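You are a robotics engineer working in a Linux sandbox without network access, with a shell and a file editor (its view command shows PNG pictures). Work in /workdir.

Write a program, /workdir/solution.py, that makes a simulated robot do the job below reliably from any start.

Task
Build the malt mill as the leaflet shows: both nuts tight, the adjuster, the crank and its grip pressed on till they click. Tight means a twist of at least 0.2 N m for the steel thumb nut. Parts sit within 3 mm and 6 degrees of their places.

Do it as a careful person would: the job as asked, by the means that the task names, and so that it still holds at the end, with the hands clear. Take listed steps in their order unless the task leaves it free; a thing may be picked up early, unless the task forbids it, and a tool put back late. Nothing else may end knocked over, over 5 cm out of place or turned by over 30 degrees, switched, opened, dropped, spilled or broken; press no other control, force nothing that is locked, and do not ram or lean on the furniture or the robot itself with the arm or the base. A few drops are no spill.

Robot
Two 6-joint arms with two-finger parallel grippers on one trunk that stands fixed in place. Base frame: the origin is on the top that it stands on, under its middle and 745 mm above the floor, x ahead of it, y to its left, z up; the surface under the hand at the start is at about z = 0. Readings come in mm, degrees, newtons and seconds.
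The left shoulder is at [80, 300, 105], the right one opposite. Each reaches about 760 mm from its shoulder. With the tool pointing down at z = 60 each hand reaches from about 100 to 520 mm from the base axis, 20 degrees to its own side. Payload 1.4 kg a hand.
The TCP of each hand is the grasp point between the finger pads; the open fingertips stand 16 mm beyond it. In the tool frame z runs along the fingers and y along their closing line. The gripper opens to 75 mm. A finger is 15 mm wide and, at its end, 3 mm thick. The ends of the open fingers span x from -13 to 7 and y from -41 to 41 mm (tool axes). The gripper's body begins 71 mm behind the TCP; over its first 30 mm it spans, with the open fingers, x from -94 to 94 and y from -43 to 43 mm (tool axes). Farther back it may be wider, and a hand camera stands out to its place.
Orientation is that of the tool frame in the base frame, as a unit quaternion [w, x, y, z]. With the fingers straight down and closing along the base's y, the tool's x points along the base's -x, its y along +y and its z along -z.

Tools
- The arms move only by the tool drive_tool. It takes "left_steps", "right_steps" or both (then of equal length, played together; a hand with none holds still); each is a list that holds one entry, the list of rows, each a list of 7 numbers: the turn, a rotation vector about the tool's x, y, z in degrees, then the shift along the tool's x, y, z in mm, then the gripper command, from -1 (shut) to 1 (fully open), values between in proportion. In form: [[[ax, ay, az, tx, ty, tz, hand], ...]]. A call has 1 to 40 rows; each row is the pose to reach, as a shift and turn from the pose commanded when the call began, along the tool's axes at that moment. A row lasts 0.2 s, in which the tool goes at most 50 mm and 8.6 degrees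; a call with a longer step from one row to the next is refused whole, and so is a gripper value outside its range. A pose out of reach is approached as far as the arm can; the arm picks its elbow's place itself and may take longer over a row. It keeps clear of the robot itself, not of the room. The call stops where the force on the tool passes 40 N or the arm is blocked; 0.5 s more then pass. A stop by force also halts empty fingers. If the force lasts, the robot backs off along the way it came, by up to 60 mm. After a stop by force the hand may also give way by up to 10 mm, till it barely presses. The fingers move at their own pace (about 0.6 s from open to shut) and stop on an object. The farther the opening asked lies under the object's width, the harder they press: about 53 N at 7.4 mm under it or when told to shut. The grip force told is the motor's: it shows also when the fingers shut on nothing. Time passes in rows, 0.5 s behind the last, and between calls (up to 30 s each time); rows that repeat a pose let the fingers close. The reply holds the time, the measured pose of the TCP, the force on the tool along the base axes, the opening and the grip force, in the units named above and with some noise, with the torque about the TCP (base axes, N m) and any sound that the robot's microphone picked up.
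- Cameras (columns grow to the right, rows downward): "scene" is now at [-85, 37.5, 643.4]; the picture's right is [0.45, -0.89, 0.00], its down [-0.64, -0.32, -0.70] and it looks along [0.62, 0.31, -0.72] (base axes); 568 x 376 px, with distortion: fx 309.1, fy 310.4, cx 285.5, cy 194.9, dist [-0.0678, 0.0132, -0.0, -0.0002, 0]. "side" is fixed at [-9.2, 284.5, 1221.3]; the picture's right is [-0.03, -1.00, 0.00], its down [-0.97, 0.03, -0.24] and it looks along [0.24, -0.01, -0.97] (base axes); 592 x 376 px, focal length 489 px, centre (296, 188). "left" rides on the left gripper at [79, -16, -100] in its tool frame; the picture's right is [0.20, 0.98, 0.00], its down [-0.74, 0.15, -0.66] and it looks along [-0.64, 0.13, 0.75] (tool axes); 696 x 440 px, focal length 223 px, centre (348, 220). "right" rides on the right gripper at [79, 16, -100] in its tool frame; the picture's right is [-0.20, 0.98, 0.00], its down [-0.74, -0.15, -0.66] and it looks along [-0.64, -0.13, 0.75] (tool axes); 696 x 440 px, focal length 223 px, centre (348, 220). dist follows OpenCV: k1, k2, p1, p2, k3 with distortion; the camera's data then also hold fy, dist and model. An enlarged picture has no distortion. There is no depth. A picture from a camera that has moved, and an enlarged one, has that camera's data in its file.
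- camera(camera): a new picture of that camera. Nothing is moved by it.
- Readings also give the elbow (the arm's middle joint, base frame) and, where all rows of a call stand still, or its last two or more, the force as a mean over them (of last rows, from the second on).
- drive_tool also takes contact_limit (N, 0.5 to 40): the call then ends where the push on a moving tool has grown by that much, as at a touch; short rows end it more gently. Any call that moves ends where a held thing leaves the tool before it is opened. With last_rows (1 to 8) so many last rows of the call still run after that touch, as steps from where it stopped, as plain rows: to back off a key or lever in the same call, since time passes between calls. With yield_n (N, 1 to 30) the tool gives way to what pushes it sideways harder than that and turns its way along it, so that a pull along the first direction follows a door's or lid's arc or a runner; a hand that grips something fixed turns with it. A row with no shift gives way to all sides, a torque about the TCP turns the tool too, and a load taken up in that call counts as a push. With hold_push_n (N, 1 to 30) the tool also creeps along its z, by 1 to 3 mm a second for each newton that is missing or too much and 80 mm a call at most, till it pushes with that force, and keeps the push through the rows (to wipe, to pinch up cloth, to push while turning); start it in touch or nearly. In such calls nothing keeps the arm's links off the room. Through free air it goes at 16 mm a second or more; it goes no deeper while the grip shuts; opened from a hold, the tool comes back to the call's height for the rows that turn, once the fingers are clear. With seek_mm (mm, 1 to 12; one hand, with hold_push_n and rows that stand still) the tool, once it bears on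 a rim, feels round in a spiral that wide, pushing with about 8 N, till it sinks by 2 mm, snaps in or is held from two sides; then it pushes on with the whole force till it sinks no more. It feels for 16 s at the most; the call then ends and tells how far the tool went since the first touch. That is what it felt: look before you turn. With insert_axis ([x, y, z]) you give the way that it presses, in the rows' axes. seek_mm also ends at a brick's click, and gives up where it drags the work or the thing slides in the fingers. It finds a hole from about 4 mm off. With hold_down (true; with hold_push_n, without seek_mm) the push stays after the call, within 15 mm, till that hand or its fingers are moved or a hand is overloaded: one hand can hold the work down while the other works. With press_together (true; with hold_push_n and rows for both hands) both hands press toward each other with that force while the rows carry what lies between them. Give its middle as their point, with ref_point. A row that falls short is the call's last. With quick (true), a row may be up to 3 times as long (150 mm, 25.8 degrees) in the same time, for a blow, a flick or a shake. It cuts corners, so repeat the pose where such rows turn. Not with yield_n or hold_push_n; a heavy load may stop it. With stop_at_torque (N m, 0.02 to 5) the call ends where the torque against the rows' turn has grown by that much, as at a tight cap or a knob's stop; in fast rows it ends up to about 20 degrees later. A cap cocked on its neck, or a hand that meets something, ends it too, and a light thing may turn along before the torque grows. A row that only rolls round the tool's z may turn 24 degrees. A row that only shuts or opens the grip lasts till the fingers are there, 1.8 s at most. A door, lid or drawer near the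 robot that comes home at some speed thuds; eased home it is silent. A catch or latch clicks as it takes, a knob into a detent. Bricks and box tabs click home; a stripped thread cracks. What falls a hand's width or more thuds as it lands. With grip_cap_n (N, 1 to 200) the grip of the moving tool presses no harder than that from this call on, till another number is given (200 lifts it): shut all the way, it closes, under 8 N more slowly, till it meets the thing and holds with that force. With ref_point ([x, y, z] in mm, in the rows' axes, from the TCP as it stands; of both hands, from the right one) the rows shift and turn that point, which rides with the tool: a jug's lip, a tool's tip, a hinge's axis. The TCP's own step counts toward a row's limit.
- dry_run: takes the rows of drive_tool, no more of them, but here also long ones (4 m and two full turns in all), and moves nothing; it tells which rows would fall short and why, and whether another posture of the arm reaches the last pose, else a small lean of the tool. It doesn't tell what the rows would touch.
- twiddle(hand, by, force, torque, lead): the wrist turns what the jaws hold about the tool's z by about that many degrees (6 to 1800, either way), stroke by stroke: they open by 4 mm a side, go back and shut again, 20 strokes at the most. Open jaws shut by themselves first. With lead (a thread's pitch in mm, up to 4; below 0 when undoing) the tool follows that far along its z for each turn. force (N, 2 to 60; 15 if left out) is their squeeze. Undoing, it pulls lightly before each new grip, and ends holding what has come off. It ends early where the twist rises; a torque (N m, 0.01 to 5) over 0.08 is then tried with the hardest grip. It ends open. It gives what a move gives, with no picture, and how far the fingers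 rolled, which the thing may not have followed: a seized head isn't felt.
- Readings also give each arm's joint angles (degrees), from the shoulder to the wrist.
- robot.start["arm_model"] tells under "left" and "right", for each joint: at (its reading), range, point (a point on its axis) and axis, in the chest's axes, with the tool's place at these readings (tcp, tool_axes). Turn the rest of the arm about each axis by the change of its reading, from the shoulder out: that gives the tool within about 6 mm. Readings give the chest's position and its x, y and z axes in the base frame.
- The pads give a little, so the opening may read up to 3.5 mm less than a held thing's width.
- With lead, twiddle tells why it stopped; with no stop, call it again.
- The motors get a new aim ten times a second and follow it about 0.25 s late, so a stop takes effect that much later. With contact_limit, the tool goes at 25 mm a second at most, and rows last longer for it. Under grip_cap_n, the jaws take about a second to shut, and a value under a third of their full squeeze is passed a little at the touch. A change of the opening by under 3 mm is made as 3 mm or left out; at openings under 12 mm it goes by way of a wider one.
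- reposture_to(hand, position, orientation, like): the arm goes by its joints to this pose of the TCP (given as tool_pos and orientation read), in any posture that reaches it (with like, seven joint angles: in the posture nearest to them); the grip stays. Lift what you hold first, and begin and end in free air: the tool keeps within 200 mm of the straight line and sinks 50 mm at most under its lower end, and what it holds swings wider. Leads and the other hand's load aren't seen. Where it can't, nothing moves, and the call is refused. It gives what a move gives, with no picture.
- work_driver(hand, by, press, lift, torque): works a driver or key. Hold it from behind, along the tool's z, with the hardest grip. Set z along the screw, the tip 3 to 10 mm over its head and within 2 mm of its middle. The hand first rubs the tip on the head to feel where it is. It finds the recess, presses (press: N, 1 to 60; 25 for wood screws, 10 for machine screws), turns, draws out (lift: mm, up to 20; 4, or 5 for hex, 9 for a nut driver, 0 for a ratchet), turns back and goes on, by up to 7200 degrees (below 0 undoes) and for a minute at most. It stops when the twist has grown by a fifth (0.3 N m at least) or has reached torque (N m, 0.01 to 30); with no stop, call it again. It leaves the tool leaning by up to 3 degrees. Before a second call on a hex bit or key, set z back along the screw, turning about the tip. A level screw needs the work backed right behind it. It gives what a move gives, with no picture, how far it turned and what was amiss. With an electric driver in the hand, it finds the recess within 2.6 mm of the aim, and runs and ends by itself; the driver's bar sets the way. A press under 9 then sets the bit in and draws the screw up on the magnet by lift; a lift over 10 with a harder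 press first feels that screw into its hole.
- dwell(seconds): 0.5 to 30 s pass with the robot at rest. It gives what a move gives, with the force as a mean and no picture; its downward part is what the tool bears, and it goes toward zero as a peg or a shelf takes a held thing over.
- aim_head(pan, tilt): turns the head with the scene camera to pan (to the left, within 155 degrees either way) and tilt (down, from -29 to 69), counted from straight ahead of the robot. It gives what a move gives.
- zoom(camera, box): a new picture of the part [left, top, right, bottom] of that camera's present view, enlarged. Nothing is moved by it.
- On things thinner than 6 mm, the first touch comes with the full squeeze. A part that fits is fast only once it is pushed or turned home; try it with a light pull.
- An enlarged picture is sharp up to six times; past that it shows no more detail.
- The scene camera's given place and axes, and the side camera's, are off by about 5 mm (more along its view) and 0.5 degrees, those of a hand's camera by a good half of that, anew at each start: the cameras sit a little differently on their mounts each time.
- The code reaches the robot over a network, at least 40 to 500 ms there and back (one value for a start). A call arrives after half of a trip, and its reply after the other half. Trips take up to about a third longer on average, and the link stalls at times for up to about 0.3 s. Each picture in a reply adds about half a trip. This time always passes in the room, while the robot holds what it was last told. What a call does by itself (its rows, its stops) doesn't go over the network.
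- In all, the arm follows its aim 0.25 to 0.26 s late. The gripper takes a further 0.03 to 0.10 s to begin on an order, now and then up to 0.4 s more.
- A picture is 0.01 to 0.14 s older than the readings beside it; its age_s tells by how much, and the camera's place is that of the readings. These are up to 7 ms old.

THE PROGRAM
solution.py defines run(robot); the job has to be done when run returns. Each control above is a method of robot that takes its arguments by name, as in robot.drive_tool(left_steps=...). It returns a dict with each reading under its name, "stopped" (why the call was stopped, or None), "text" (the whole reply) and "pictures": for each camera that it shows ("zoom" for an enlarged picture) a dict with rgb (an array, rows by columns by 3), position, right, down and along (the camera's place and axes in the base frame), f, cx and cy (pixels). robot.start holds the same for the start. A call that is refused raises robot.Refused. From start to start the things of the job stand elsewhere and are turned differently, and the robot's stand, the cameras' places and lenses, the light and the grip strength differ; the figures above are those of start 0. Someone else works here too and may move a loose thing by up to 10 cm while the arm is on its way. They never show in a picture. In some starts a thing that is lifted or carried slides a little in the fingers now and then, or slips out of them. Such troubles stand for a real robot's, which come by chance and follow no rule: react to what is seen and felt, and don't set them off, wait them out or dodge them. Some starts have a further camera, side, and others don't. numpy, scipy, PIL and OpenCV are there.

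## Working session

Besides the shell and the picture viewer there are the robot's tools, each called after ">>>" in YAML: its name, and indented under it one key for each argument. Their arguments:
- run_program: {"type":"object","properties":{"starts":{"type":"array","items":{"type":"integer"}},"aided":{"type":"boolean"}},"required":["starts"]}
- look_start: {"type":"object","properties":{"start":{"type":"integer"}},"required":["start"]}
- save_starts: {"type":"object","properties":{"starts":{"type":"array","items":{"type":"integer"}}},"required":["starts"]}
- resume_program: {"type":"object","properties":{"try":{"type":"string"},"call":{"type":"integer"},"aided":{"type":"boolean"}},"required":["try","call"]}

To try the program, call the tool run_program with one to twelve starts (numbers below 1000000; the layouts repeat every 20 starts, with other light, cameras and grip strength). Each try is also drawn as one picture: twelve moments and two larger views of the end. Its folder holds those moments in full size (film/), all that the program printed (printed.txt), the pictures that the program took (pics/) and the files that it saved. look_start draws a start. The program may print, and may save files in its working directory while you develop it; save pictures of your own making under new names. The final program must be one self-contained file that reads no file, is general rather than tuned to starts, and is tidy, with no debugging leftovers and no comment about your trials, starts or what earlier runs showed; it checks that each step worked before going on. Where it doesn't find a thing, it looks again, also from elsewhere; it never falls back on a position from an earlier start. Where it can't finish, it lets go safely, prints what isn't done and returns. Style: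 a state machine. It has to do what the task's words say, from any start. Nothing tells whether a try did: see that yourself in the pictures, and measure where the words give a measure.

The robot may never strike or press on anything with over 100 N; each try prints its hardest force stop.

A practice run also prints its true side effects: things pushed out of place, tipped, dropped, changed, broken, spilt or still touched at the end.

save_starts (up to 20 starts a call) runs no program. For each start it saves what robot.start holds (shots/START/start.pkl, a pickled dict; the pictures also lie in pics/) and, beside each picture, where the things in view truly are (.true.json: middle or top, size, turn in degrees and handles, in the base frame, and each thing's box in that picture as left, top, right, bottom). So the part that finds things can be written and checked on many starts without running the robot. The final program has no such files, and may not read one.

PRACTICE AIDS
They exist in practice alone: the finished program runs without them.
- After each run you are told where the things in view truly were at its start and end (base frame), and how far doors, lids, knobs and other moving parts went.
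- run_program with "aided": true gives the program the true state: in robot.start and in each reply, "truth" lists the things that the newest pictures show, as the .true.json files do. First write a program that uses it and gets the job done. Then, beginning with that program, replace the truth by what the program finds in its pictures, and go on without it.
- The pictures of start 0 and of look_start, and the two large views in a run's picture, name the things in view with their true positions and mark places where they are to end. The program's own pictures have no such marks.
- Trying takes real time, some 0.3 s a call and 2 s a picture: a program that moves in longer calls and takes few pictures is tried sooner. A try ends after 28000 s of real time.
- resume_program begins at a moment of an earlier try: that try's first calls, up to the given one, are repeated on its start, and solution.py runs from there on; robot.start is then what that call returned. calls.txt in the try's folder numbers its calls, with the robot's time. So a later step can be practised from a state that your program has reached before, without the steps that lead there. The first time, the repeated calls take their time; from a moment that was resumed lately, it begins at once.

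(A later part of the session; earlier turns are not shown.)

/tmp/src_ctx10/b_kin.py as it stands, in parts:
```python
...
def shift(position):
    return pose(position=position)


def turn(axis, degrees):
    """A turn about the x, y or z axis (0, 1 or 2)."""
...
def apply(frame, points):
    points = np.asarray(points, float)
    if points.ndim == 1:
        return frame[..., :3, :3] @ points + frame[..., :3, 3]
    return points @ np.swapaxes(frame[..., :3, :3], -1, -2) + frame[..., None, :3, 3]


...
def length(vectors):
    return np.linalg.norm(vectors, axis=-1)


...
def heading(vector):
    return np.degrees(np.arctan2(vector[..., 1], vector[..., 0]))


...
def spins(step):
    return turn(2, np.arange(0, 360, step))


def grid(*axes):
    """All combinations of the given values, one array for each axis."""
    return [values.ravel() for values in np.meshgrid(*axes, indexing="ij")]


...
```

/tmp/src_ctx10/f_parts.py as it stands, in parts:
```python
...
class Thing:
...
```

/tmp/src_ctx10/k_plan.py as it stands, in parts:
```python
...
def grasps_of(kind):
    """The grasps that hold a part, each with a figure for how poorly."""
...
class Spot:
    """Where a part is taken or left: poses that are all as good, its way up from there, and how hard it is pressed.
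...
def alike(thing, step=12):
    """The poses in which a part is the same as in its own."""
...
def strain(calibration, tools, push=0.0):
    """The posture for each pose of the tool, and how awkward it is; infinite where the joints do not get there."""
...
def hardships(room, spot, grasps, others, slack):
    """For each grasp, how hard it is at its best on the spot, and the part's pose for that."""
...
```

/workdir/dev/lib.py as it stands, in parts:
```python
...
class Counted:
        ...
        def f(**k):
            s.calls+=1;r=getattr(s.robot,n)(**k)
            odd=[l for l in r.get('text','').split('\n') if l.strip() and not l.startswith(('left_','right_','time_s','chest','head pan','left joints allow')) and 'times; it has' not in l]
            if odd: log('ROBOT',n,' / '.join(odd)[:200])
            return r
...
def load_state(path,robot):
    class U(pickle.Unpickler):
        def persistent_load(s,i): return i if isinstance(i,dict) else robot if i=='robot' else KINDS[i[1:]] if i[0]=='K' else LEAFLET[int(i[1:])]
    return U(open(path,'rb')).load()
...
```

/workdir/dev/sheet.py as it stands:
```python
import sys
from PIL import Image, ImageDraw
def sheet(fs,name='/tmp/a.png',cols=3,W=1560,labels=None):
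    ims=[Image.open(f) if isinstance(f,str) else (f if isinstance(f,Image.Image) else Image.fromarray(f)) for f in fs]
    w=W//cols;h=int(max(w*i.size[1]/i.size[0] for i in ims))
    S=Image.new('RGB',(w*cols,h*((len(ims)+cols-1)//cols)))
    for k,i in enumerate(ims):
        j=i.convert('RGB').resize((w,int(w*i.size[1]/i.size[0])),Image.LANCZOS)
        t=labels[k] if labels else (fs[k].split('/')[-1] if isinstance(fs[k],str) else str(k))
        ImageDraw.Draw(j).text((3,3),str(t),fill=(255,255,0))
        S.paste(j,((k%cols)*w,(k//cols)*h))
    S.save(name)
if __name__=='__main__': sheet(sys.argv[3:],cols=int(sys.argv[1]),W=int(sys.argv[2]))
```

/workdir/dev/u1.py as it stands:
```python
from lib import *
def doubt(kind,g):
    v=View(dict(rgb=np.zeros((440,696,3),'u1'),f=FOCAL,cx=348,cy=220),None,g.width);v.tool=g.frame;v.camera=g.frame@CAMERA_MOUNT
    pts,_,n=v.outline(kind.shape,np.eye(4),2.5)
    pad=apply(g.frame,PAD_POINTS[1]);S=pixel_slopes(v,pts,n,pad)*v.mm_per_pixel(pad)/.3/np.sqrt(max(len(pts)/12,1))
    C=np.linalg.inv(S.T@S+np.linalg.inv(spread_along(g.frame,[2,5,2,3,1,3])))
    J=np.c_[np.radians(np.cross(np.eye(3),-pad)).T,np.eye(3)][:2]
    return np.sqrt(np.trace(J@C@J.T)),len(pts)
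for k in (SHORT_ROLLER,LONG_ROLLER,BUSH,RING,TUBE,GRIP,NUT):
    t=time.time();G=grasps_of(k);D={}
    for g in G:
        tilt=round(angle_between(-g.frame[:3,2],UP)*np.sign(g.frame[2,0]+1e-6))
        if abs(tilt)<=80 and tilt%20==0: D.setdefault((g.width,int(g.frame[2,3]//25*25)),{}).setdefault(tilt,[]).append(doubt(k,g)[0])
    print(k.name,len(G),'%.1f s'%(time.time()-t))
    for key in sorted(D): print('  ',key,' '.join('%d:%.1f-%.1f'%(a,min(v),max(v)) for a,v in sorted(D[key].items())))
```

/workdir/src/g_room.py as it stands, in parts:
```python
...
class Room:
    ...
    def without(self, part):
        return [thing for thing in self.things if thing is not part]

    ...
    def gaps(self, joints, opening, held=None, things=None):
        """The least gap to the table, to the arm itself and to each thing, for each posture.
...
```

```bash
cd /workdir; cat src/b_kin.py; cat dev/b8.py; cat go; cat build; cat dev/f1.py
```

```text
# ---------------------------------------------------------------- poses

def pose(rotation=np.eye(3), position=(0, 0, 0)):
    rotation, position = np.asarray(rotation, float), np.asarray(position, float)
    out = np.zeros(np.broadcast_shapes(rotation.shape[:-2], position.shape[:-1]) + (4, 4))
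    out[..., :3, :3], out[..., :3, 3], out[..., 3, 3] = rotation, position, 1
    return out


def shift(position):
    return pose(position=position)


def turn(axis, degrees):
    """A turn about the x, y or z axis (0, 1 or 2)."""
    angle = np.radians(degrees)
    i, j = (axis + 1) % 3, (axis + 2) % 3
    out = np.zeros(np.shape(angle) + (4, 4))
    out[..., axis, axis] = out[..., 3, 3] = 1
    out[..., i, i] = out[..., j, j] = np.cos(angle)
    out[..., j, i] = np.sin(angle)
    out[..., i, j] = -out[..., j, i]
    return out


def inverse(frame):
    back = np.swapaxes(frame[..., :3, :3], -1, -2)
    return pose(back, -(back @ frame[..., :3, 3:])[..., 0])


def apply(frame, points):
    points = np.asarray(points, float)
    if points.ndim == 1:
        return frame[..., :3, :3] @ points + frame[..., :3, 3]
    return points @ np.swapaxes(frame[..., :3, :3], -1, -2) + frame[..., None, :3, 3]


def from_twist(twist):
    """The pose given by a rotation vector and a shift."""
    return pose(Rotation.from_rotvec(twist[:3], degrees=True).as_matrix(), twist[3:])


def to_twist(frame):
    return np.r_[Rotation.from_matrix(frame[:3, :3]).as_rotvec(degrees=True), frame[:3, 3]]


def length(vectors):
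    return np.linalg.norm(vectors, axis=-1)


def unit(vectors):
    return vectors / np.maximum(length(vectors), 1e-9)[..., None]


def angle_between(a, b):
    return np.degrees(np.arccos(np.clip(np.sum(unit(a) * unit(b), -1), -1, 1)))


def heading(vector):
    return np.degrees(np.arctan2(vector[..., 1], vector[..., 0]))


def wrap(degrees):
    return (degrees + 180) % 360 - 180


def swing(frame, axis):
    """The frame turned about its origin by the least angle that lays its z along the axis."""
    normal = np.cross(frame[:3, 2], axis)
    if length(normal) < 1e-9:
        normal = frame[:3, 0]
    rotation = Rotation.from_rotvec(unit(normal) * angle_between(frame[:3, 2], axis), degrees=True)
    return pose(rotation.as_matrix() @ frame[:3, :3], frame[:3, 3])


def spins(step):
    return turn(2, np.arange(0, 360, step))


def grid(*axes):
    """All combinations of the given values, one array for each axis."""
    return [values.ravel() for values in np.meshgrid(*axes, indexing="ij")]


# ---------------------------------------------------------------- the left arm's kinematics

ARM_FOOT = np.array([60.0, 300.0, 105.0])
SHOULDER_OUT, UPPER_ARM, FOREARM, WRIST_DROP = 20.0, 264.0, (245.0, 60.0), 74.0
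WRIST_TO_TCP = np.array([44.0, 0.0, 166.3])
JOINT_MIN = np.array([-148.0, -88.0, 2.0, -88.0, 2.0, -118.0])
JOINT_MAX = np.array([173.0, 118.0, 175.0, 88.0, 178.0, 118.0])
WORK_MIN = np.maximum(JOINT_MIN, [-110, -55, 22, -88, 10, -118])
WORK_MAX = np.minimum(JOINT_MAX, [105, 118, 175, 88, 170, 118])


def link_frames(joints):
    """The frames at the shoulder, elbow, forearm's end, wrist and TCP."""
    q = np.moveaxis(np.asarray(joints, float), -1, 0)
    shoulder = shift(ARM_FOOT) @ turn(2, -q[0]) @ shift([SHOULDER_OUT, 0, 0]) @ turn(1, q[1])
    elbow = shoulder @ shift([0, 0, UPPER_ARM]) @ turn(1, q[2] - 90)
    knuckle = elbow @ shift([FOREARM[0], 0, FOREARM[1]]) @ turn(1, q[3] - 90)
    wrist = knuckle @ shift([0, 0, -WRIST_DROP]) @ turn(0, q[4] - 90)
    tool = wrist @ turn(2, q[5]) @ turn(1, 180) @ shift(WRIST_TO_TCP)
    return shoulder, elbow, knuckle, wrist, tool


def forward(joints):
    return link_frames(joints)[-1]


def backward(tool):
    """The joint angles of a TCP pose, NaN beyond the arm's length."""
    wrist = apply(tool, -WRIST_TO_TCP) - ARM_FOOT
    yaw = heading(wrist)
    local = turn(2, -yaw) @ tool @ turn(1, 180)
    pitch = np.arctan2(local[..., 0, 2], local[..., 2, 2])
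    out = length(wrist[..., :2]) - SHOULDER_OUT + WRIST_DROP * np.sin(pitch)
    high = wrist[..., 2] + WRIST_DROP * np.cos(pitch)
    fore = np.hypot(*FOREARM)
    with np.errstate(invalid="ignore"):
        bend = np.arccos((out ** 2 + high ** 2 - UPPER_ARM ** 2 - fore ** 2) / (2 * UPPER_ARM * fore))
    second = np.arctan2(out, high) - np.arctan2(fore * np.sin(bend), UPPER_ARM + fore * np.cos(bend))
    third = bend + np.arctan2(FOREARM[1], FOREARM[0])
    return np.degrees(np.stack([
        -np.radians(yaw), second, third, pitch + np.pi - second - third,
        np.arccos(np.clip(local[..., 1, 2], -1, 1)), np.arctan2(local[..., 1, 0], local[..., 1, 1])], -1))


def joint_axes(joints):
    """A point on each joint's axis and its direction, and the frames of the links."""
    frames = shoulder, elbow, knuckle, wrist, tool = link_frames(joints)
    across = shoulder[..., :3, 1]
    points = [np.broadcast_to(ARM_FOOT, across.shape)] + [f[..., :3, 3] for f in (shoulder, elbow, knuckle, wrist, wrist)]
    axes = [np.broadcast_to(-UP, across.shape), across, across, across, wrist[..., :3, 0], wrist[..., :3, 2]]
    return np.stack(points, -2), np.stack(axes, -2), frames


def jacobian(joints):
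    """How far the TCP goes for each degree of each joint (3 x 6)."""
    points, axes, frames = joint_axes(joints)
    return np.radians(np.cross(axes, frames[-1][:3, 3] - points)).T


@dataclass
class Load:
    """A force on the tool, along the base axes, and the point of the tool frame where it acts."""
    force: np.ndarray = field(default_factory=lambda: np.zeros(3))
    point: np.ndarray = field(default_factory=lambda: np.zeros(3))


def joint_torques(joints, load):
    """The torques that the arm's own weight and that the load put on the joints, in N m."""
    points, axes, (shoulder, elbow, knuckle, wrist, tool) = joint_axes(joints)

    def torque(force, at):
        return np.sum(np.cross(at[..., None, :] - points, force[..., None, :]) * axes, -1) / 1000

    links = [(2, 11.8, apply(shoulder, [0, 0, UPPER_ARM / 2])), (3, 9.8, apply(elbow, [122, 0, 30])),
             (4, 4.4, apply(knuckle, [0, 0, -37])), (5, 3.9, wrist[..., :3, 3]), (6, 6.9, apply(tool, [-44, 0, -100]))]
    own = sum(torque(-weight * UP, centre) * (np.arange(6) < carriers) for carriers, weight, centre in links)
    return own, torque(load.force, tool[..., :3, 3] + (tool[..., :3, :3] @ load.point[..., None])[..., 0])


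def joint_room(joints):
    """How far the joint nearest to the end of its working range is from it; negative beyond."""
    return np.nan_to_num(np.minimum(joints - WORK_MIN, WORK_MAX - joints).min(-1), nan=-99)


def read_tool(reply):
    w, x, y, z = reply["left_orientation"]
    return pose(Rotation.from_quat([x, y, z, w]).as_matrix(), reply["left_tool_pos"])


def read_joints(reply):
    """The joint readings, sharpened with the finer reading of the TCP's place."""
    joints = np.delete(np.array(reply["left_joint angles"], float), 2)
    slope = jacobian(joints)
    miss = reply["left_tool_pos"] - forward(joints)[:3, 3]
    return joints + slope.T @ np.linalg.solve(slope @ slope.T + 4 * np.eye(3), miss)
from lib import *
room=Room();room.calibration.errors[:]=0
B,F=pickle.load(open('body.pkl','rb'))
print(np.quantile([room.gaps(b[0][None],b[1],things=[])[0,1] for b in B],[0,.1,.5,.9,.98,1]),np.quantile([room.gaps(b[3][None],b[1],things=[])[0,1] for b in B],[0,.1,.5,.9]))
for run in ('032_start432','030_start312'):
    st=sorted(int(f[:-4]) for f in os.listdir('../runs/%s/states'%run))
    b=load_state('../runs/%s/states/%d.pkl'%(run,st[2]),None);room=b.room
    part=min([p for p in b.loose if p.kind is BUSH],key=lambda p:length(p.middle()-ARM_FOOT));print(run,part.middle(),part.frame[:3,2],room.calibration.errors[0])
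    print(apply(inverse(b.bench.frame),part.middle()))
    G=grasps_of(BUSH);T=(alike(part,4)[None]@np.array([g.frame for g in G])[:,None]);W=np.array([g.width for g in G])
    for w in (22,16):
        t=T[W==w].reshape(-1,4,4);j,c=strain(room.calibration,t);ok=np.isfinite(c);t,j=t[ok],j[ok]
        g=np.concatenate([room.gaps(j[k:k+500],w+5,things=room.without(part)) for k in range(0,len(j),500)]);o=np.argsort(-g.min(1))[:4]
        for i in o: print(w,describe(t[i]),j[i].round(),g[i,:2],g[i,2:].min())
    for slack in (5,2.5): print(slack,hardships(room,Spot(alike(part),LIFT),G,room.without(part),slack)[0].min())
#!/bin/bash
# ./go UNTIL [run:call ...]   env: CLS FIX SUB
u=$1; shift; d=""; for a in "$@"; do s=${a#*start}; d="$d ${s%%:*}:'$a',"; done
[ -n "$d" ] && st="{$d}" || st=None
printf "import sys;sys.path.insert(0,'/workdir/dev')\nimport h\ndef run(robot): h.run(robot,until=$u,state=$st${CLS:+,cls=h.$CLS}${FIX:+,fix=h.$FIX}${SUB:+,subset=$SUB})\n" > /workdir/solution.py
#!/usr/bin/env python
"""./build [out]: src -> one clean file"""
import ast,glob,re,sys
src=''.join(open(f).read() for f in sorted(glob.glob('/workdir/src/*.py')))
tree=ast.parse(src);lines=src.split('\n');drop=set()
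for n in ast.walk(tree):
    if isinstance(n,ast.Expr) and isinstance(n.value,ast.Call) and re.match(r'\s*(log\(|LOG\.)',lines[n.lineno-1]):
        drop|=set(range(n.lineno-1,n.end_lineno))
drop|={i for i,l in enumerate(lines) if l.endswith('# dev')}
out='\n'.join(l for i,l in enumerate(lines) if i not in drop)
ast.parse(out)
open(sys.argv[1] if len(sys.argv)>1 else '/workdir/solution.py','w').write(out)
print(len(out.split('\n')),'lines; over 120:',sum(len(l)>120 for l in out.split('\n')),'; leftovers:',re.findall(r'\b(?:log|LOG|describe|traceback|open)\b[(.\[]',re.sub(r'np\.log\(','',out)))
"""Runs the state machine on a kinematic fake robot with blind vision, to catch plain errors."""
from lib import *
import lib,h
class Fake:
    class Refused(Exception): pass
    def __init__(s,start):
        s.start=pickle.load(open(f'/workdir/shots/{start}/start.pkl','rb'));s.T=forward(read_joints(s.start));s.g=75;s.t=0;s.tw=0
    def rep(s):
        q=backward(s.T);assert (q>JOINT_MIN).all() and (q<JOINT_MAX).all(),q
        w=s.g if s.g>1 else (23 if b.state is State.SCREW else b.hand.grasp.width-1 if b.hand.grasp and (b.state not in(State.PRESS,State.SURVEY) or b.state is State.PRESS and b.done==15) else 0)
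        s.tw=s.tw+.03 if b.state is State.SCREW and s.g<1 else s.tw*(b.state is State.SCREW)
        return {'stopped':None,'text':'','left_tool_pos':s.T[:3,3].tolist(),'left_orientation':np.roll(Rotation.from_matrix(s.T[:3,:3]).as_quat(),1),'left_joint angles':np.insert(q,2,0).tolist(),'left_grip_width':w,'left_wrist_force':[0,0,0],'left_wrist_torque':[0,0,s.tw],'left_finger_force':0,'time_s':s.t}
    def reposture_to(s,hand,position,orientation):
        s.T=pose(Rotation.from_quat(np.roll(orientation,-1)).as_matrix(),position);return s.rep()
    def drive_tool(s,left_steps,**k):
        R=np.array(left_steps[0]);assert len(R)<=40;s.t+=.2*len(R)+.8
        s.T=s.T@from_twist(R[-1,:6]);s.g=(R[-1,6]+1)*37.5;return s.rep()
    def dwell(s,seconds): return s.rep()
    def zoom(s,camera,box):
        k=696/(box[2]-box[0]);C=s.T@CAMERA_MOUNT;return {'pictures':{'zoom':dict(rgb=np.zeros((440,696,3),'u1'),f=223.1*k,cx=(348-box[0])*k,cy=(220-box[1])*k,right=C[:3,0],down=C[:3,1],along=C[:3,2])}}
s=int(sys.argv[1]);os.chdir('/tmp');open('log.txt','w')
lib.MOTOR_GIVE=0*MOTOR_GIVE
lib.best_of=lambda sh,F,v,blur=1:(F[len(F)//2],np.float64(1))
lib.refit=lambda t,*a:(t.frame,np.float64(1))
lib.home_in=lambda t,*a:Find(t,np.float64(1));lib.identify=lib.home_in;lib.glance=lambda t,*a:Find(t,np.float64(1))
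lib.refine=lambda sh,f,*a:Fit(f,np.float64(1),1)
Hand.gauge_=Hand.gauge
def gauge(s,m,st,l): s.gauge_(m,st,l);return Thing(st.kind,m.seat(st))
Hand.gauge=gauge
b=h.Aided(Fake(s));b.layout=s;base=level([315,320,90]);b.mill,b.bench=Mill(Thing(BASE,base)),Thing(BENCH,base@BENCH_FROM_BASE);b.arrange([]);b.state=State.SURVEY;b.arm.reset()
b.arm.play(np.linspace(b.arm.target,b.arm.target+[0,-13,-7,-2,0,0],10));n=0
while b.state is not State.DONE:
    t=time.time();b.advance();n+=1;print(b.done,b.state.name,'%.0f/%.0f'%(b.arm.reply['time_s'],time.time()-t),end=' | ',flush=True)
    if n in (3,30): b.now.failures+=1;b.state=State.RECOVER
```

```bash
cd /workdir; grep -n "TROUBLE" runs/032_start43[125]/log.txt | cut -c1-330 | head -40; grep -h -i "reach\|body" runs/032_start432/log.txt | cut -c1-300 | sort | uniq -c | sort -rn | head; sed -n 1,200p dev/h.py
```

```text
runs/032_start431/log.txt:128:TROUBLE 1 INSERT Trouble('the bush does not go in')  @226
runs/032_start431/log.txt:199:TROUBLE 1 INSERT Trouble('the seat of the bush is not where it was')  @313
runs/032_start431/log.txt:266:TROUBLE 2 INSPECT Trouble('the long roller is gone from its place')  @401
runs/032_start431/log.txt:405:TROUBLE 3 SURVEY Trouble('no short roller is to be found')  @693
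runs/032_start431/log.txt:442:TROUBLE 3 INSPECT Trouble('the short roller is gone from its place')  @860
runs/032_start431/log.txt:488:TROUBLE 3 GRASP Trouble('the fingers do not get around the short roller')  @1015
runs/032_start431/log.txt:499:TROUBLE 3 SURVEY Trouble('stopped in row 10 (left hand): the arm was blocked; the commanded pose is now the measured one')  @1033
runs/032_start431/log.txt:513:TROUBLE 3 INSPECT Trouble('the short roller is gone from its place')  @1045
runs/032_start431/log.txt:526:TROUBLE 3 SURVEY Trouble('no place to look from')  @1056
runs/032_start431/log.txt:539:TROUBLE 3 SURVEY Trouble('no place to look from')  @1067
runs/032_start431/log.txt:585:TROUBLE 3 GRASP Trouble('the fingers do not get around the short roller')  @1112
runs/032_start431/log.txt:618:TROUBLE 3 GRASP Trouble('the fingers do not get around the short roller')  @1140
runs/032_start432/log.txt:25:TROUBLE 0 GRASP Trouble("stopped in row 12 (left hand): the arm was blocked (arm near the robot's body); the commanded pose is now the measured one")  @106
runs/032_start432/log.txt:59:TROUBLE 0 GRASP Trouble('the fingers do not get around the bush')  @135
runs/032_start432/log.txt:68:TROUBLE 0 REGAIN Trouble('the mill is not where it was')  @141
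runs/032_start432/log.txt:161:TROUBLE 0 SURVEY Trouble('no bush is to be found')  @282
runs/032_start432/log.txt:163:TROUBLE 0 RECOVER Trouble('the robot refuses: row 1 steps farther than a row can; nothing moved')  @283
runs/032_start432/log.txt:165:TROUBLE 0 RECOVER Trouble('the robot refuses: row 1 steps farther than a row can; nothing moved')  @284
runs/032_start432/log.txt:167:TROUBLE 0 RECOVER Trouble('the robot refuses: row 1 steps farther than a row can; nothing moved')  @285
runs/032_start432/log.txt:169:TROUBLE 0 RECOVER Trouble('the robot refuses: row 1 steps farther than a row can; nothing moved')  @286
runs/032_start432/log.txt:171:TROUBLE 0 RECOVER Trouble('the robot refuses: row 1 steps farther than a row can; nothing moved')  @287
runs/032_start435/log.txt:711:TROUBLE 15 SURVEY Trouble('no grip is to be found')  @1309
runs/032_start435/log.txt:738:TROUBLE 15 SURVEY Trouble('stopped in row 9 (left hand): the arm was blocked; the commanded pose is now the measured one')  @1430
runs/032_start435/log.txt:788:TROUBLE 15 SURVEY Trouble('no grip is to be found')  @1495
runs/032_start435/log.txt:904:TROUBLE 15 SURVEY Trouble('no grip is to be found')  @1663
runs/032_start435/log.txt:915:TROUBLE 15 REGAIN Trouble('the crank is not to be seen on its shaft')  @1671
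runs/032_start435/log.txt:1031:TROUBLE 15 SURVEY Trouble('no grip is to be found')  @1841
runs/032_start435/log.txt:1042:TROUBLE 15 REGAIN Trouble('the crank is not to be seen on its shaft')  @1849
runs/032_start435/log.txt:1053:TROUBLE 15 REGAIN Trouble('the crank is not to be seen on its shaft')  @1857
runs/032_start435/log.txt:1064:TROUBLE 15 REGAIN Trouble('the crank is not to be seen on its shaft')  @1865
      1 TROUBLE 0 GRASP Trouble("stopped in row 12 (left hand): the arm was blocked (arm near the robot's body); the commanded pose is now the measured one")  @106
      1 ROBOT drive_tool stops so far: 1 / stopped in row 12 (left hand): the arm was blocked (arm near the robot's body); the commanded pose is now the measured one @106
      1 ROBOT drive_tool left hand out of reach, approached as far as the arm can: row 9 (row 9: joint 6 at its end (1 is at the shoulder); short by 7.0 mm and 1.0 degrees) / stops so far: 1 @233
      1 ROBOT drive_tool left hand out of reach, approached as far as the arm can: row 9 (row 9: joint 4, 5 at its end (1 is at the shoulder); short by 5.0 mm and 1.0 degrees) / stops so far: 1 @236
      1 ROBOT drive_tool left hand out of reach, approached as far as the arm can: row 8 (row 8: joint 6 at its end (1 is at the shoulder); short by 11.0 mm and 3.0 degrees) / stops so far: 1 @208
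      1 ROBOT drive_tool left hand out of reach, approached as far as the arm can: row 8 (row 8: joint 5, 6 at its end (1 is at the shoulder); short by 6.0 mm and 1.0 degrees) / stops so far: 1 @226
      1 ROBOT drive_tool left hand out of reach, approached as far as the arm can: row 7 (row 7: the arm is stretched; short by 26.0 mm and 2.0 degrees) / stops so far: 1 @258
      1 ROBOT drive_tool left hand out of reach, approached as far as the arm can: row 7 (row 7: the arm can't take that pose from this posture; short by 6.0 mm and 1.0 degrees) / stops so far: 1 @223
      1 ROBOT drive_tool left hand out of reach, approached as far as the arm can: row 7 (row 7: joint 6 at its end (1 is at the shoulder); short by 13.0 mm and 1.0 degrees) / stops so far: 1 @279
      1 ROBOT drive_tool left hand out of reach, approached as far as the arm can: row 7 (row 7: joint 6 at its end (1 is at the shoulder); short by 10.0 mm and 3.0 degrees) / stops so far: 1 @181
import sys;sys.path.insert(0,'/workdir/dev')
from lib import *
import lib
class Aided(Builder):
    def survey(self):
        if self.mill.parts or self.loose or self.now.failures: return super().survey()
        T=truth(self.layout);plate=[t for t in T if 'plate' in t['name']][0]['centre']
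        self.arrange(truth_things(T,move=self.bench.frame@shift([100-plate[0],-plate[1],0])));return State.INSPECT
def keep_views(V):
    LOG['sv']=LOG.get('sv',0)+1;b=LOG['b']
    pickle.dump(([(pack(v),v.tool,v.camera) for v in V],b.bench.frame,b.mill.base.frame,[(t.kind.name,t.frame) for t in b.mill.parts],[(t.kind.name,t.frame) for t in b.loose]),open('survey%d.pkl'%LOG['sv'],'wb'))
def run(robot,until=16,state=None,cls=Builder,fix=None,subset=None):
    st=int(os.getcwd().split('start')[-1])
    if isinstance(state,dict): state=state[st]
    if state and not state.endswith('pkl'): state='%s/states/%s.pkl'%tuple(state.split(':'))
    if subset and st in subset: lib.LEAFLET=[LEAFLET[i] for i in subset[st]];cls=Aided
    robot=Counted(robot,int(state.split('/')[-1][:-4]) if state else 0)
    b=load_state('/workdir/runs/'+state,robot) if state else cls(robot)
    b.layout=st%20;LOG['views']=keep_views;LOG['b']=b
    if fix: fix(b)
    while b.state is not State.DONE and (b.done<until or until==16):
        t=time.process_time();b.advance();save_state(b,robot,'%s t=%.0f cpu=%.0f'%(b.state.name,b.arm.reply['time_s'],time.process_time()-t))
class Enough(Exception): pass
class Views(Builder):
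    def advance(self):
        def stop(V): keep_views(V);raise Enough
        LOG['views']=stop
        try: super().advance()
        except Enough: self.state=State.DONE
```

```bash
cd /workdir/dev; time python b8.py; time python u1.py | cut -c1-200; sed -n 1,136p ../src/d_shapes.py | grep -n "def \|class "; grep -n "def \|class " ../src/e_vision.py ../src/j_find.py; cat lib.py | head -70
```

```text
[-17.63  -8.25  -3.5    0.92   3.21   6.21] [-9.25 -2.16  2.54  8.49]
032_start432 [111.22 333.89   8.59] [0.01 0.01 1.  ] [ 0.    0.02  0.15  3.54 -1.04 -0.1 ]
[-182.4    13.75    8.64]
22 tilt30/-110 z25 [-57.   1. 141.  68.  85.  11.] [ 8.8  -3.19] 1.739585814611953
22 tilt30/-110 z24 [-57.   1. 141.  68.  85.  11.] [ 7.8  -3.35] 0.9987653870895294
22 tilt20/-106 z26 [-57. -12. 145.  67.  86.  15.] [ 9.56 -3.45] 3.54479742383725
22 tilt30/-110 z23 [-57.   1. 142.  68.  85.  11.] [ 6.8  -3.82] 0.42541658100076774
short roller 1589 3.1 s
   (10, 100) -80:0.8-1.2 -60:0.4-1.1 -40:0.4-0.5 -20:0.6-0.6 0:0.6-0.6 20:0.5-0.6 40:1.1-3.0 60:1.9-6.0 80:2.8-7.1
   (10, 125) -60:1.1-1.2 -40:0.5-0.5 -20:0.7-0.7 0:0.6-0.7 20:0.6-0.7 40:1.5-2.4 60:1.9-6.3 80:3.5-5.5
   (32, 0) -80:0.8-1.0 -60:0.9-1.3 60:0.4-0.5 80:0.4-0.4
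   (32, 25) -80:0.7-0.9 -60:0.8-1.1 -40:0.6-0.6 20:0.4-0.5 40:0.4-0.5 60:0.4-0.5 80:0.5-0.6
   (32, 50) -80:0.6-0.8 -60:0.6-0.9 -40:0.4-0.6 -20:0.5-0.5 0:0.5-0.6 20:0.5-0.6 40:0.5-0.7 60:0.5-0.6 80:0.6-0.7
   (32, 75) -80:0.6-0.7 -60:0.5-0.6 -40:0.4-0.5 -20:0.5-0.6 0:0.5-0.6 20:0.5-0.6 40:0.6-0.8 60:0.6-0.7 80:0.6-0.7
long roller 1595 2.8 s
   (10, 100) -80:0.9-1.5 -60:0.4-1.1 -40:0.4-0.5 -20:0.6-0.6 0:0.5-0.6 20:0.5-0.6 40:1.1-2.7 60:1.8-3.5 80:2.1-5.6
   (10, 125) -80:1.1-1.3 -60:1.2-1.4 -40:0.5-0.5 -20:0.6-0.7 0:0.6-0.7 20:0.5-0.7 40:1.4-2.3 60:2.0-7.2 80:3.6-6.5
   (32, 0) -80:0.8-1.0 -60:0.9-1.3 60:0.4-0.5 80:0.4-0.4
   (32, 25) -80:0.7-1.0 -60:0.8-1.1 20:0.4-0.5 40:0.4-0.4 60:0.4-0.6 80:0.5-0.6
   (32, 50) -80:0.6-0.8 -60:0.7-1.0 -40:0.4-0.5 20:0.4-0.5 40:0.4-0.5 60:0.5-0.5 80:0.6-0.7
   (32, 75) -80:0.6-0.7 -60:0.5-0.6 -40:0.4-0.5 -20:0.5-0.6 0:0.5-0.6 20:0.5-0.6 40:0.5-0.7 60:0.5-0.6 80:0.6-0.7
bush 587 0.8 s
   (22, 0) -80:1.0-1.2 -60:1.3-1.6 -40:1.3-1.4 -20:1.2-1.2 0:0.9-1.0 20:0.7-0.7 40:0.5-0.6 60:0.7-0.8 80:0.9-1.1
   (22, 25) -20:1.2-1.2 0:1.0-1.0 20:0.7-0.7
ring 576 0.6 s
   (23, -25) -80:1.4-1.4 -60:1.9-1.9
   (23, 0) -80:1.4-1.6 -60:1.9-2.2 -40:1.9-2.0 -20:1.4-1.4 0:0.9-0.9 20:0.4-0.5 40:0.3-0.3 60:0.5-0.7 80:1.0-1.2
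tube 1476 1.6 s
   (20, -25) -80:2.1-2.1 -60:2.8-2.8
   (20, 0) -80:1.1-1.5 -60:1.6-3.0 -40:1.5-2.7 20:0.4-0.5 40:0.4-0.7 60:0.4-0.5 80:0.4-0.6
   (20, 25) -80:0.9-1.2 -60:1.3-1.7 -40:0.9-1.5 -20:0.4-1.3 0:0.4-1.0 20:0.5-0.6 40:0.6-2.5 60:0.5-0.7 80:0.6-0.7
   (20, 50) -80:0.9-1.4 -60:1.3-1.6 -40:0.5-0.8 -20:0.5-0.6 0:0.5-0.6 20:0.5-0.7 40:1.1-4.5 60:0.7-1.0 80:0.8-0.9
   (20, 75) -80:1.2-1.5 -60:0.7-1.2 -40:0.5-0.6 -20:0.6-0.7 0:0.6-0.7 20:0.6-0.6 40:0.9-4.9 60:1.0-1.4 80:0.8-1.2
   (20, 100) -40:0.6-0.6 -20:0.7-0.7 0:0.7-0.7 20:0.6-0.6 40:1.3-1.3
grip 1296 1.5 s
   (23, 0) -80:0.8-1.0 -60:0.7-1.2 -40:0.5-0.7 -20:0.5-0.5 0:0.5-0.5 20:0.4-0.5 40:0.6-1.0 60:0.4-0.5 80:0.5-0.7
   (23, 25) -80:0.7-0.8 -60:0.7-1.1 -40:0.5-0.5 -20:0.5-0.6 0:0.5-0.6 20:0.5-0.6 40:0.6-1.7 60:0.5-0.7 80:0.6-0.7
   (23, 50) -80:0.7-0.7 -60:0.6-0.7 -40:0.5-0.6 -20:0.6-0.7 0:0.5-0.6 20:0.5-0.6 40:1.1-1.8 60:0.7-0.7 80:0.6-0.8
nut 720 0.8 s
   (23.6, 0) -80:1.0-1.2 -60:1.3-1.5 -40:1.3-1.4 -20:1.1-1.2 0:1.0-1.0 20:0.5-0.6 40:0.4-0.5 60:0.6-0.8 80:1.0-1.1
   (23.6, 25) -20:1.2-1.2 0:1.0-1.0 20:0.6-0.6
6:class Solid:
13:    def distance(self, points):
22:    def hides(self, points, eye, margin):
41:class Shape:
44:    def __init__(self):
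47:    def box(self, centre, size, holes=(), axes=(0, 1, 2)):
56:    def lathe(self, profile, at=(0, 0), bore=(), arc=(0, 360)):
71:    def add(self, other, offset):
83:    def size(self):
87:    def corners(self):
93:    def skin(self):
108:    def distance(self, points):
111:    def hides(self, points, eye, margin=-0.15):
117:    def edges(self, eye, spacing, fluted=False):
../src/e_vision.py:5:def edge_field(image, faint):
../src/e_vision.py:12:def doubled(normals):
../src/e_vision.py:16:class View:
../src/e_vision.py:19:    def __init__(self, picture, stance, opening=75.0):
../src/e_vision.py:28:    def place(self, calibration):
../src/e_vision.py:33:    def behind(self, blockers):
../src/e_vision.py:38:    def moved(self, move):
../src/e_vision.py:43:    def among(self, things, target):
../src/e_vision.py:47:        def in_the_way(thing):
../src/e_vision.py:53:    def colours(self, thing):
../src/e_vision.py:60:    def colours_at(self, points):
../src/e_vision.py:64:    def level_points(self, height):
../src/e_vision.py:70:    def project(self, points):
../src/e_vision.py:74:    def mm_per_pixel(self, point):
../src/e_vision.py:78:    def shows(self, points, border=3):
../src/e_vision.py:90:    def outline(self, shape, frame, spacing, fluted=False):
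../src/e_vision.py:103:    def agreement(self, shape, frames, blur):
../src/e_vision.py:118:    def steps(self, pixels, normals, reach):
../src/e_vision.py:138:def gripper_hides(points, eye, opening):
../src/e_vision.py:150:def pixel_slopes(view, points, normals, pivot):
../src/e_vision.py:158:def nudge(frame, twist):
../src/e_vision.py:164:def offset_from(frame, origin):
../src/e_vision.py:169:class Fit:
../src/e_vision.py:175:def refine(shape, prior, views, spread, tolerances):
../src/e_vision.py:214:def best_of(shape, frames, views, blur=1.5):
../src/e_vision.py:221:def leads_among(shape, groups, views, blur):
../src/e_vision.py:227:def raised(frames, heights):
../src/e_vision.py:232:def displaced(frame, reach, step, yaws=(0,)):
../src/e_vision.py:239:def tipped(frame, reach, step):
../src/j_find.py:5:def level(place):
../src/j_find.py:10:def laid_flat(view, image, corner, cell, counts):
../src/j_find.py:18:def spot_base(view, middle):
../src/j_find.py:35:def sight_base(view, guess, reach):
../src/j_find.py:43:def calibrate(sightings):
../src/j_find.py:49:    def bases(calibration):
../src/j_find.py:52:    def misses(unknowns):
../src/j_find.py:63:def sighting_miss(sighting, calibration, base):
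../src/j_find.py:76:class Find:
../src/j_find.py:81:def ranked(finds):
../src/j_find.py:85:def colour_misses(seen, colour):
../src/j_find.py:91:class Sweep:
../src/j_find.py:94:    def __init__(self, views, low, high, known, floors):
../src/j_find.py:99:    def masked(self, view):
../src/j_find.py:111:    def plane(self, height):
../src/j_find.py:133:    def hunches(self, kind):
../src/j_find.py:158:def from_above(kind, turns):
../src/j_find.py:171:def views_of(thing, views, others, count=4):
../src/j_find.py:180:def off_colour(thing, views):
../src/j_find.py:191:def looks_like_twin(thing, views):
../src/j_find.py:208:def home_in(thing, views, supports):
../src/j_find.py:227:def twins(thing):
../src/j_find.py:242:def glance(thing, views, reach=4.5):
../src/j_find.py:250:def identify(thing, views, supports):
../src/j_find.py:259:def finds_of(kind, tries, sweep, spent):
../src/j_find.py:281:def find_parts(wanted, sweep, spent=(), patience=3):
import re,glob,os,sys,pickle,time,json,traceback
for _f in sorted(glob.glob('/workdir/src/*.py')): exec(compile(open(_f).read(),_f,'exec'))
np.set_printoptions(precision=2,suppress=True,linewidth=190)
cv2.setNumThreads(1)
sys.path.insert(0,'/workdir/dev')
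from sheet import sheet
def bright(rgb): return (255*(rgb/255.)**.75).astype('u1')
def overlay(v,items,zoom=1,crop=None,spacing=1.5):
    im=cv2.resize(bright(v.rgb),None,fx=zoom,fy=zoom,interpolation=cv2.INTER_CUBIC);allp=[]
    for k,it in enumerate(items):
        sh,fr=(it.kind.shape,it.frame) if hasattr(it,'kind') else it
        _,px,_=v.outline(sh,fr,spacing);px=(px+.5)*zoom-.5;allp.append(px)
        for p in px: cv2.circle(im,tuple(map(int,np.round(p*8))),4,[(0,255,255),(255,0,255),(0,255,0),(255,255,0)][k%4],-1,cv2.LINE_AA,3)
    if crop and sum(map(len,allp)):
        p=np.concatenate(allp);c=(p.min(0)+p.max(0))/2;h=max((np.ptp(p,axis=0)/[1.4,1]).max()/2*crop,20)
        im=cv2.getRectSubPix(im,(int(2.8*h),int(2*h)),tuple(map(float,c)))
    return im
def truth(start):
    out={}
    for c in('scene','side','left','right'):
        for t in json.load(open(f'/workdir/shots/{start%20}/pics/000_{c}.true.json'))['things']: out[(t['name'],*t['centre'])]=t
    return list(out.values())
def pack(v): return dict(rgb=v.rgb,f=v.focal,cx=v.centre[0]+.5,cy=v.centre[1]+.5,joints=v.stance.joints,torques=v.stance.torques,opening=v.opening)
def unpack(d): return View(d,Stance(d['joints'],d['torques']),d['opening'])
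def survey_data(s,run='012'):
    f=f'/workdir/runs/{run}_start{s}/views.pkl';cd,B=pickle.load(open(f.replace('views','cal'),'rb'));c=Calibration(**cd)
    return [unpack(d).place(c) for d in pickle.load(open(f,'rb'))],c,B
STARTS=(0,22,3,45,66,8,29,12,57,38)
NAMES={'bronze bush':BUSH,'short idler roller':SHORT_ROLLER,'white thrust ring':RING,'black spacer tube':TUBE,'red end plate':PLATE,'steel thumb nut':NUT,'yellow gap adjuster':ADJUSTER,'green crank':CRANK,'wooden crank grip':GRIP}
def kind_of(name): return LONG_ROLLER if name.startswith('long') else NAMES.get(name)
def true_parts(s,bench):
    T=[(kind_of(t['name']),np.array(t['centre']),t['tilt']) for t in truth(s) if kind_of(t['name'])]
    T+={2:[(RING,np.array([301,711,5.]),0)],9:[(RING,np.array([292,698,11.]),90)],12:[(BUSH,np.array([129,335,8.]),0)],15:[(BUSH,np.array([211,358,20.]),0)],16:[(BUSH,np.array([226,643,20.]),0),(BUSH,np.array([271,674,20.]),0)]}.get(s%20,[])
    return [(k,apply(bench,c-[310 if s%20==12 else 360,320,0]),t) for k,c,t in T]
def truth_things(T,bench_true=None,move=np.eye(4),flip=1):
    out=[]
    for t in T:
        k=kind_of(t['name'])
        if not k: continue
        tilt=t['tilt']
        if k is CRANK: R=turn(2,t['yaw']+180*(flip>0))@turn(0,-tilt)
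        elif k is PLATE: R=turn(2,t['yaw'])
        else: R=turn(2,t['yaw']+90*flip)@turn(1,tilt)
        out.append(Thing(k,move@shift(t['centre'])@R@shift(-k.shape.corners.mean(0))))
    return out
def describe(tool): return 'tilt%d/%d z%d'%(angle_between(-tool[:3,2],UP)*np.sign(tool[2,0]+1e-6),heading(tool[:3,0]),tool[2,3])
LOG=dict(n=0,robot=None)
def log(*a,views=(),things=()):
    f=lambda x:('%.2f'%x if isinstance(x,(float,np.floating)) else np.array2string(np.asarray(x),precision=1,separator=' ').replace('  ',' ') if isinstance(x,(list,np.ndarray)) else str(x))
    r=LOG['robot'];tag=''
    if r is not None:
        for v in views:
            LOG['n']+=1;tag+=' #%d'%LOG['n'];os.makedirs('ov',exist_ok=True)
            cv2.imwrite('ov/%03d.jpg'%LOG['n'],overlay(v,things,spacing=2)[...,::-1])
            pickle.dump((pack(v),v.tool,v.camera,[(t.kind.name,t.frame) for t in things],[(t.kind.name,t.frame) for t in v.blockers]),open('ov/%03d.pkl'%LOG['n'],'wb'))
    open('log.txt','a').write(' '.join(map(f,a))+tag+(' @%d'%r.calls if r else '')+'\n')
class Counted:
    def __init__(s,robot,calls=0): s.robot,s.calls,s.start,s.Refused=robot,calls,robot.start,robot.Refused;LOG['robot']=s
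    def __getattr__(s,n):
        def f(**k):
            s.calls+=1;r=getattr(s.robot,n)(**k)
            odd=[l for l in r.get('text','').split('\n') if l.strip() and not l.startswith(('left_','right_','time_s','chest','head pan','left joints allow')) and 'times; it has' not in l]
            if odd: log('ROBOT',n,' / '.join(odd)[:200])
            return r
        return f
KINDS={k.name:k for k in PARTS+(BASE,BENCH)}
def save_state(obj,robot,tag):
    class P(pickle.Pickler):
        def persistent_id(s,o):
            if o is robot: return 'robot'Traceback (most recent call last):
  File "/workdir/dev/b8.py", line 13, in <module>
    g=np.concatenate([room.gaps(j[k:k+500],w+5,things=room.without(part)) for k in range(0,len(j),500)]);o=np.argsort(-g.min(1))[:4]
ValueError: need at least one array to concatenate

real	0m9.514s
user	0m7.056s
sys	0m0.348s

real	0m11.883s
user	0m11.042s
sys	0m0.120s
```

```bash
cd /workdir/dev; cat > b9.py <<'E'
from lib import *
def plan_shove(room, part):
    others, middle = room.without(part), part.middle()
    skin=part.skin()
    options=[]
    yaw, tilt, roll = grid(np.arange(0, 360, 15), np.arange(-60, 61, 10), (-30, -15, 0, 15, 30))
    leans = turn(2, yaw) @ turn(1, 180 + tilt) @ turn(0, roll) @ shift(-FINGERTIP)
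    for way in apply(spins(15), [1, 0, 0]):
        moved=[Thing(part.kind,shift(way*s+2*UP)@part.frame) for s in (15,30,45)]
        free=min(m.gap(others) for m in moved)
        start = middle + way*(((skin-middle)@way).min()-12); start[2]=skin[:,2].min()+6
        tools = shift(start)@leans
        gap=np.full(len(tools),40.)
        for s in (0,55,28):
            ok=np.flatnonzero(gap>-5)
            joints,costs=strain(room.calibration,shift(way*s)@tools[ok])
            gap[ok[~np.isfinite(costs)]]=-99
            if np.isfinite(costs).any():
                gap[ok[np.isfinite(costs)]]=np.minimum(gap[ok[np.isfinite(costs)]],room.gaps(joints[np.isfinite(costs)],SHUT,things=others+[part]*(s==0)).min(1))
        i=gap.argmax()
        print(heading(way).round(),'free %.1f'%free,'gap %.1f'%gap[i],yaw[i],tilt[i],roll[i],moved[-1].middle(), hardships(room,Spot(alike(Thing(BUSH,shift(way*35)@part.frame)),LIFT),grasps_of(BUSH),others,2.5)[0].min())
for run in ('032_start432',):
    st=sorted(int(f[:-4]) for f in os.listdir('../runs/%s/states'%run))
    b=load_state('../runs/%s/states/%d.pkl'%(run,st[2]),None);room=b.room
    part=min([p for p in b.loose if p.kind is BUSH],key=lambda p:length(p.middle()-ARM_FOOT));print(run,part.middle(),part.frame[:3,2],room.calibration.foot)
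    plan_shove(room,part)
E
time python b9.py; ls ../runs/032_start432/ov | head -30; sed -n 1,30p ../runs/032_start432/log.txt | cut -c1-220
```

```text
032_start432 [111.22 333.89   8.59] [0.01 0.01 1.  ] [[ 1.    0.   -0.01  0.  ]
 [ 0.    1.    0.    0.  ]
 [ 0.01 -0.    1.   -2.52]
 [ 0.    0.    0.    1.  ]]
0.0 free -6.0 gap -9.7 90 10 -30 [156.22 333.89  10.59] inf
15.0 free -6.0 gap -8.9 90 10 -30 [154.69 345.54  10.59] inf
30.0 free -6.0 gap -6.6 90 10 -30 [150.19 356.39  10.59] inf
45.0 free -5.9 gap -5.5 75 30 -15 [143.04 365.71  10.59] inf
60.0 free -5.9 gap -4.5 0 10 30 [133.72 372.86  10.59] inf
75.0 free 0.1 gap -4.7 0 10 30 [122.87 377.36  10.59] inf
90.0 free 2.5 gap -3.6 75 20 -15 [111.22 378.89  10.59] inf
105.0 free 2.5 gap -0.6 345 0 30 [ 99.57 377.36  10.59] inf
120.0 free 2.5 gap -3.2 90 20 -15 [ 88.72 372.86  10.59] inf
135.0 free 2.5 gap -5.1 75 30 -15 [ 79.4  365.71  10.59] inf
150.0 free 2.5 gap -5.0 30 10 -15 [ 72.25 356.39  10.59] inf
165.0 free 2.5 gap -5.1 90 20 -15 [ 67.75 345.54  10.59] inf
180.0 free 2.5 gap -5.1 75 20 0 [ 66.22 333.89  10.59] inf
-165.0 free 2.5 gap -5.1 90 20 -15 [ 67.75 322.24  10.59] inf
-150.0 free 2.5 gap -5.0 345 0 15 [ 72.25 311.39  10.59] inf
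-135.0 free 2.5 gap -5.3 90 10 15 [ 79.4  302.07  10.59] inf
-120.0 free 2.5 gap -3.1 90 20 -30 [ 88.72 294.92  10.59] inf
-105.0 free 2.5 gap 1.5 90 20 -30 [ 99.57 290.42  10.59] inf
-90.0 free 2.5 gap 1.6 105 20 -30 [111.22 288.89  10.59] inf
-75.0 free -0.5 gap 4.4 105 10 -30 [122.87 290.42  10.59] inf
-60.0 free -5.9 gap -1.2 105 20 -30 [133.72 294.92  10.59] inf
-45.0 free -5.9 gap -3.8 90 10 -15 [143.04 302.07  10.59] inf
-30.0 free -6.0 gap -6.6 90 0 -30 [150.19 311.39  10.59] inf
-15.0 free -6.0 gap -8.9 90 0 -30 [154.69 322.24  10.59] inf
001.jpg
001.pkl
002.jpg
002.pkl
003.jpg
003.pkl
004.jpg
004.pkl
005.jpg
005.pkl
006.jpg
006.pkl
007.jpg
007.pkl
008.jpg
008.pkl
009.jpg
009.pkl
010.jpg
010.pkl
011.jpg
011.pkl
012.jpg
012.pkl
013.jpg
013.pkl
014.jpg
014.pkl
015.jpg
015.pkl
cal [1.2 0.6 1.1 1.2 0.7 0.7 0.6 1.2 0.4 0.8 0.9 0.4] [ 0.  0.  0.2 3.5 -1. -0.1] @26
STATE SURVEY t=52 cpu=3 @26
found [('ring', np.float64(1.33), [181.0, 572.0, 16.0]), ('nut', np.float64(1.16), [238.0, 81.0, 20.0]), ('ring', np.float64(1.14), [261.0, 726.0, 4.0]), ('bush', np.float64(1.13), [357.0, 445.0, 20.0]), ('nut', np.float
study tube tube 0.91 [ 0.2 0.5 8.9 -0.7 -0.4 -2. ] #1 #2 @69
study crank crank 0.84 [-0.3 0.7 -0. -1.  0.3 1.3] #3 #4 @74
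near nut 1.15 [-0.1 0.7 3.2 0.1 -0.1 -3.1] @74
near nut 1.03 [ 0.5 0.7 -3. -0.3 -0.3 -4.1] @74
near adjuster 0.87 [-0.7 0.6 0.3 0.9 0.9 -4.8] @74
study tube tube 0.89 [ -0.  -0.1 -15.  -0.3 -0.3 -0.2] #5 #6 @79
study grip grip 0.62 [-2.9 3. -3.3 3.  0.8 4.1] #7 #8 @84
study long roller long roller 0.66 [-2.1 5.9 0.7 -1.9 -0.8 3.4] #9 #10 @90
near bush 1.09 [ 0.5 0.8 2.9 -0.5 0.5 0.2] @90
near short roller 0.78 [-4. -0.7 -3.3 -7.2 -3.5 2.8] @90
study end plate end plate 1.06 [ 0.1 0.3 -0. -0.5 -0.6 -0. ] #11 #12 @95
near bush 0.78 [ 0.1 1.5 0.8 -0.4 -0.4 1.8] @95
study short roller short roller 0.76 [-0.2 -0.8 -0.1 -0.1 -0.7 4.2] #13 #14 @100
near bush 0.99 [ 0.5 0.8 2.9 0.2 -1.5 2.4] @100
near long roller 0.66 [-0.6 -3.8 -1.2 1.1 1.9 -3.3] @100
missing [] @100
STATE INSPECT t=223 cpu=51 @100
study bush bush 0.97 [-0.5 0.9 5.9 -1.2 -1.4 0.7] #15 #16 @105
STATE GRASP t=234 cpu=4 @105
PLAN 0 bush 20.24 22 32 tilt40/-74 z24 tilt39/-30 z59 True (0, 0) @105
ROBOT drive_tool stops so far: 1 / stopped in row 12 (left hand): the arm was blocked (arm near the robot's body); the commanded pose is now the measured one @106
TROUBLE 0 GRASP Trouble("stopped in row 12 (left hand): the arm was blocked (arm near the robot's body); the commanded pose is now the measured one")  @106
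STATE RECOVER t=242 cpu=2 @106
ROBOT reposture_to stops so far: 1 @107
ROBOT drive_tool stops so far: 1 @108
ROBOT drive_tool stops so far: 1 @109
STATE REGAIN t=246 cpu=0 @109
real	0m23.439s
user	0m20.349s
sys	0m0.475s
```

```bash
cd /workdir/dev; python sheet.py 2 1400 ../runs/032_start432/ov/015.jpg ../runs/032_start432/ov/016.jpg ../shots/12/pics/000_scene.png ../shots/12/pics/000_side.png 2>&1 | tail -1; ls ../shots/12/pics ../shots/0/pics
```

```text
../shots/0/pics:
000_left.json
000_left.png
000_left.true.json
000_right.json
000_right.png
000_right.true.json
000_scene.json
000_scene.png
000_scene.true.json
000_side.json
000_side.png
000_side.true.json

../shots/12/pics:
000_left.json
000_left.png
000_left.true.json
000_right.json
000_right.png
000_right.true.json
000_scene.json
000_scene.png
000_scene.true.json
000_side.json
000_side.png
000_side.true.json
```

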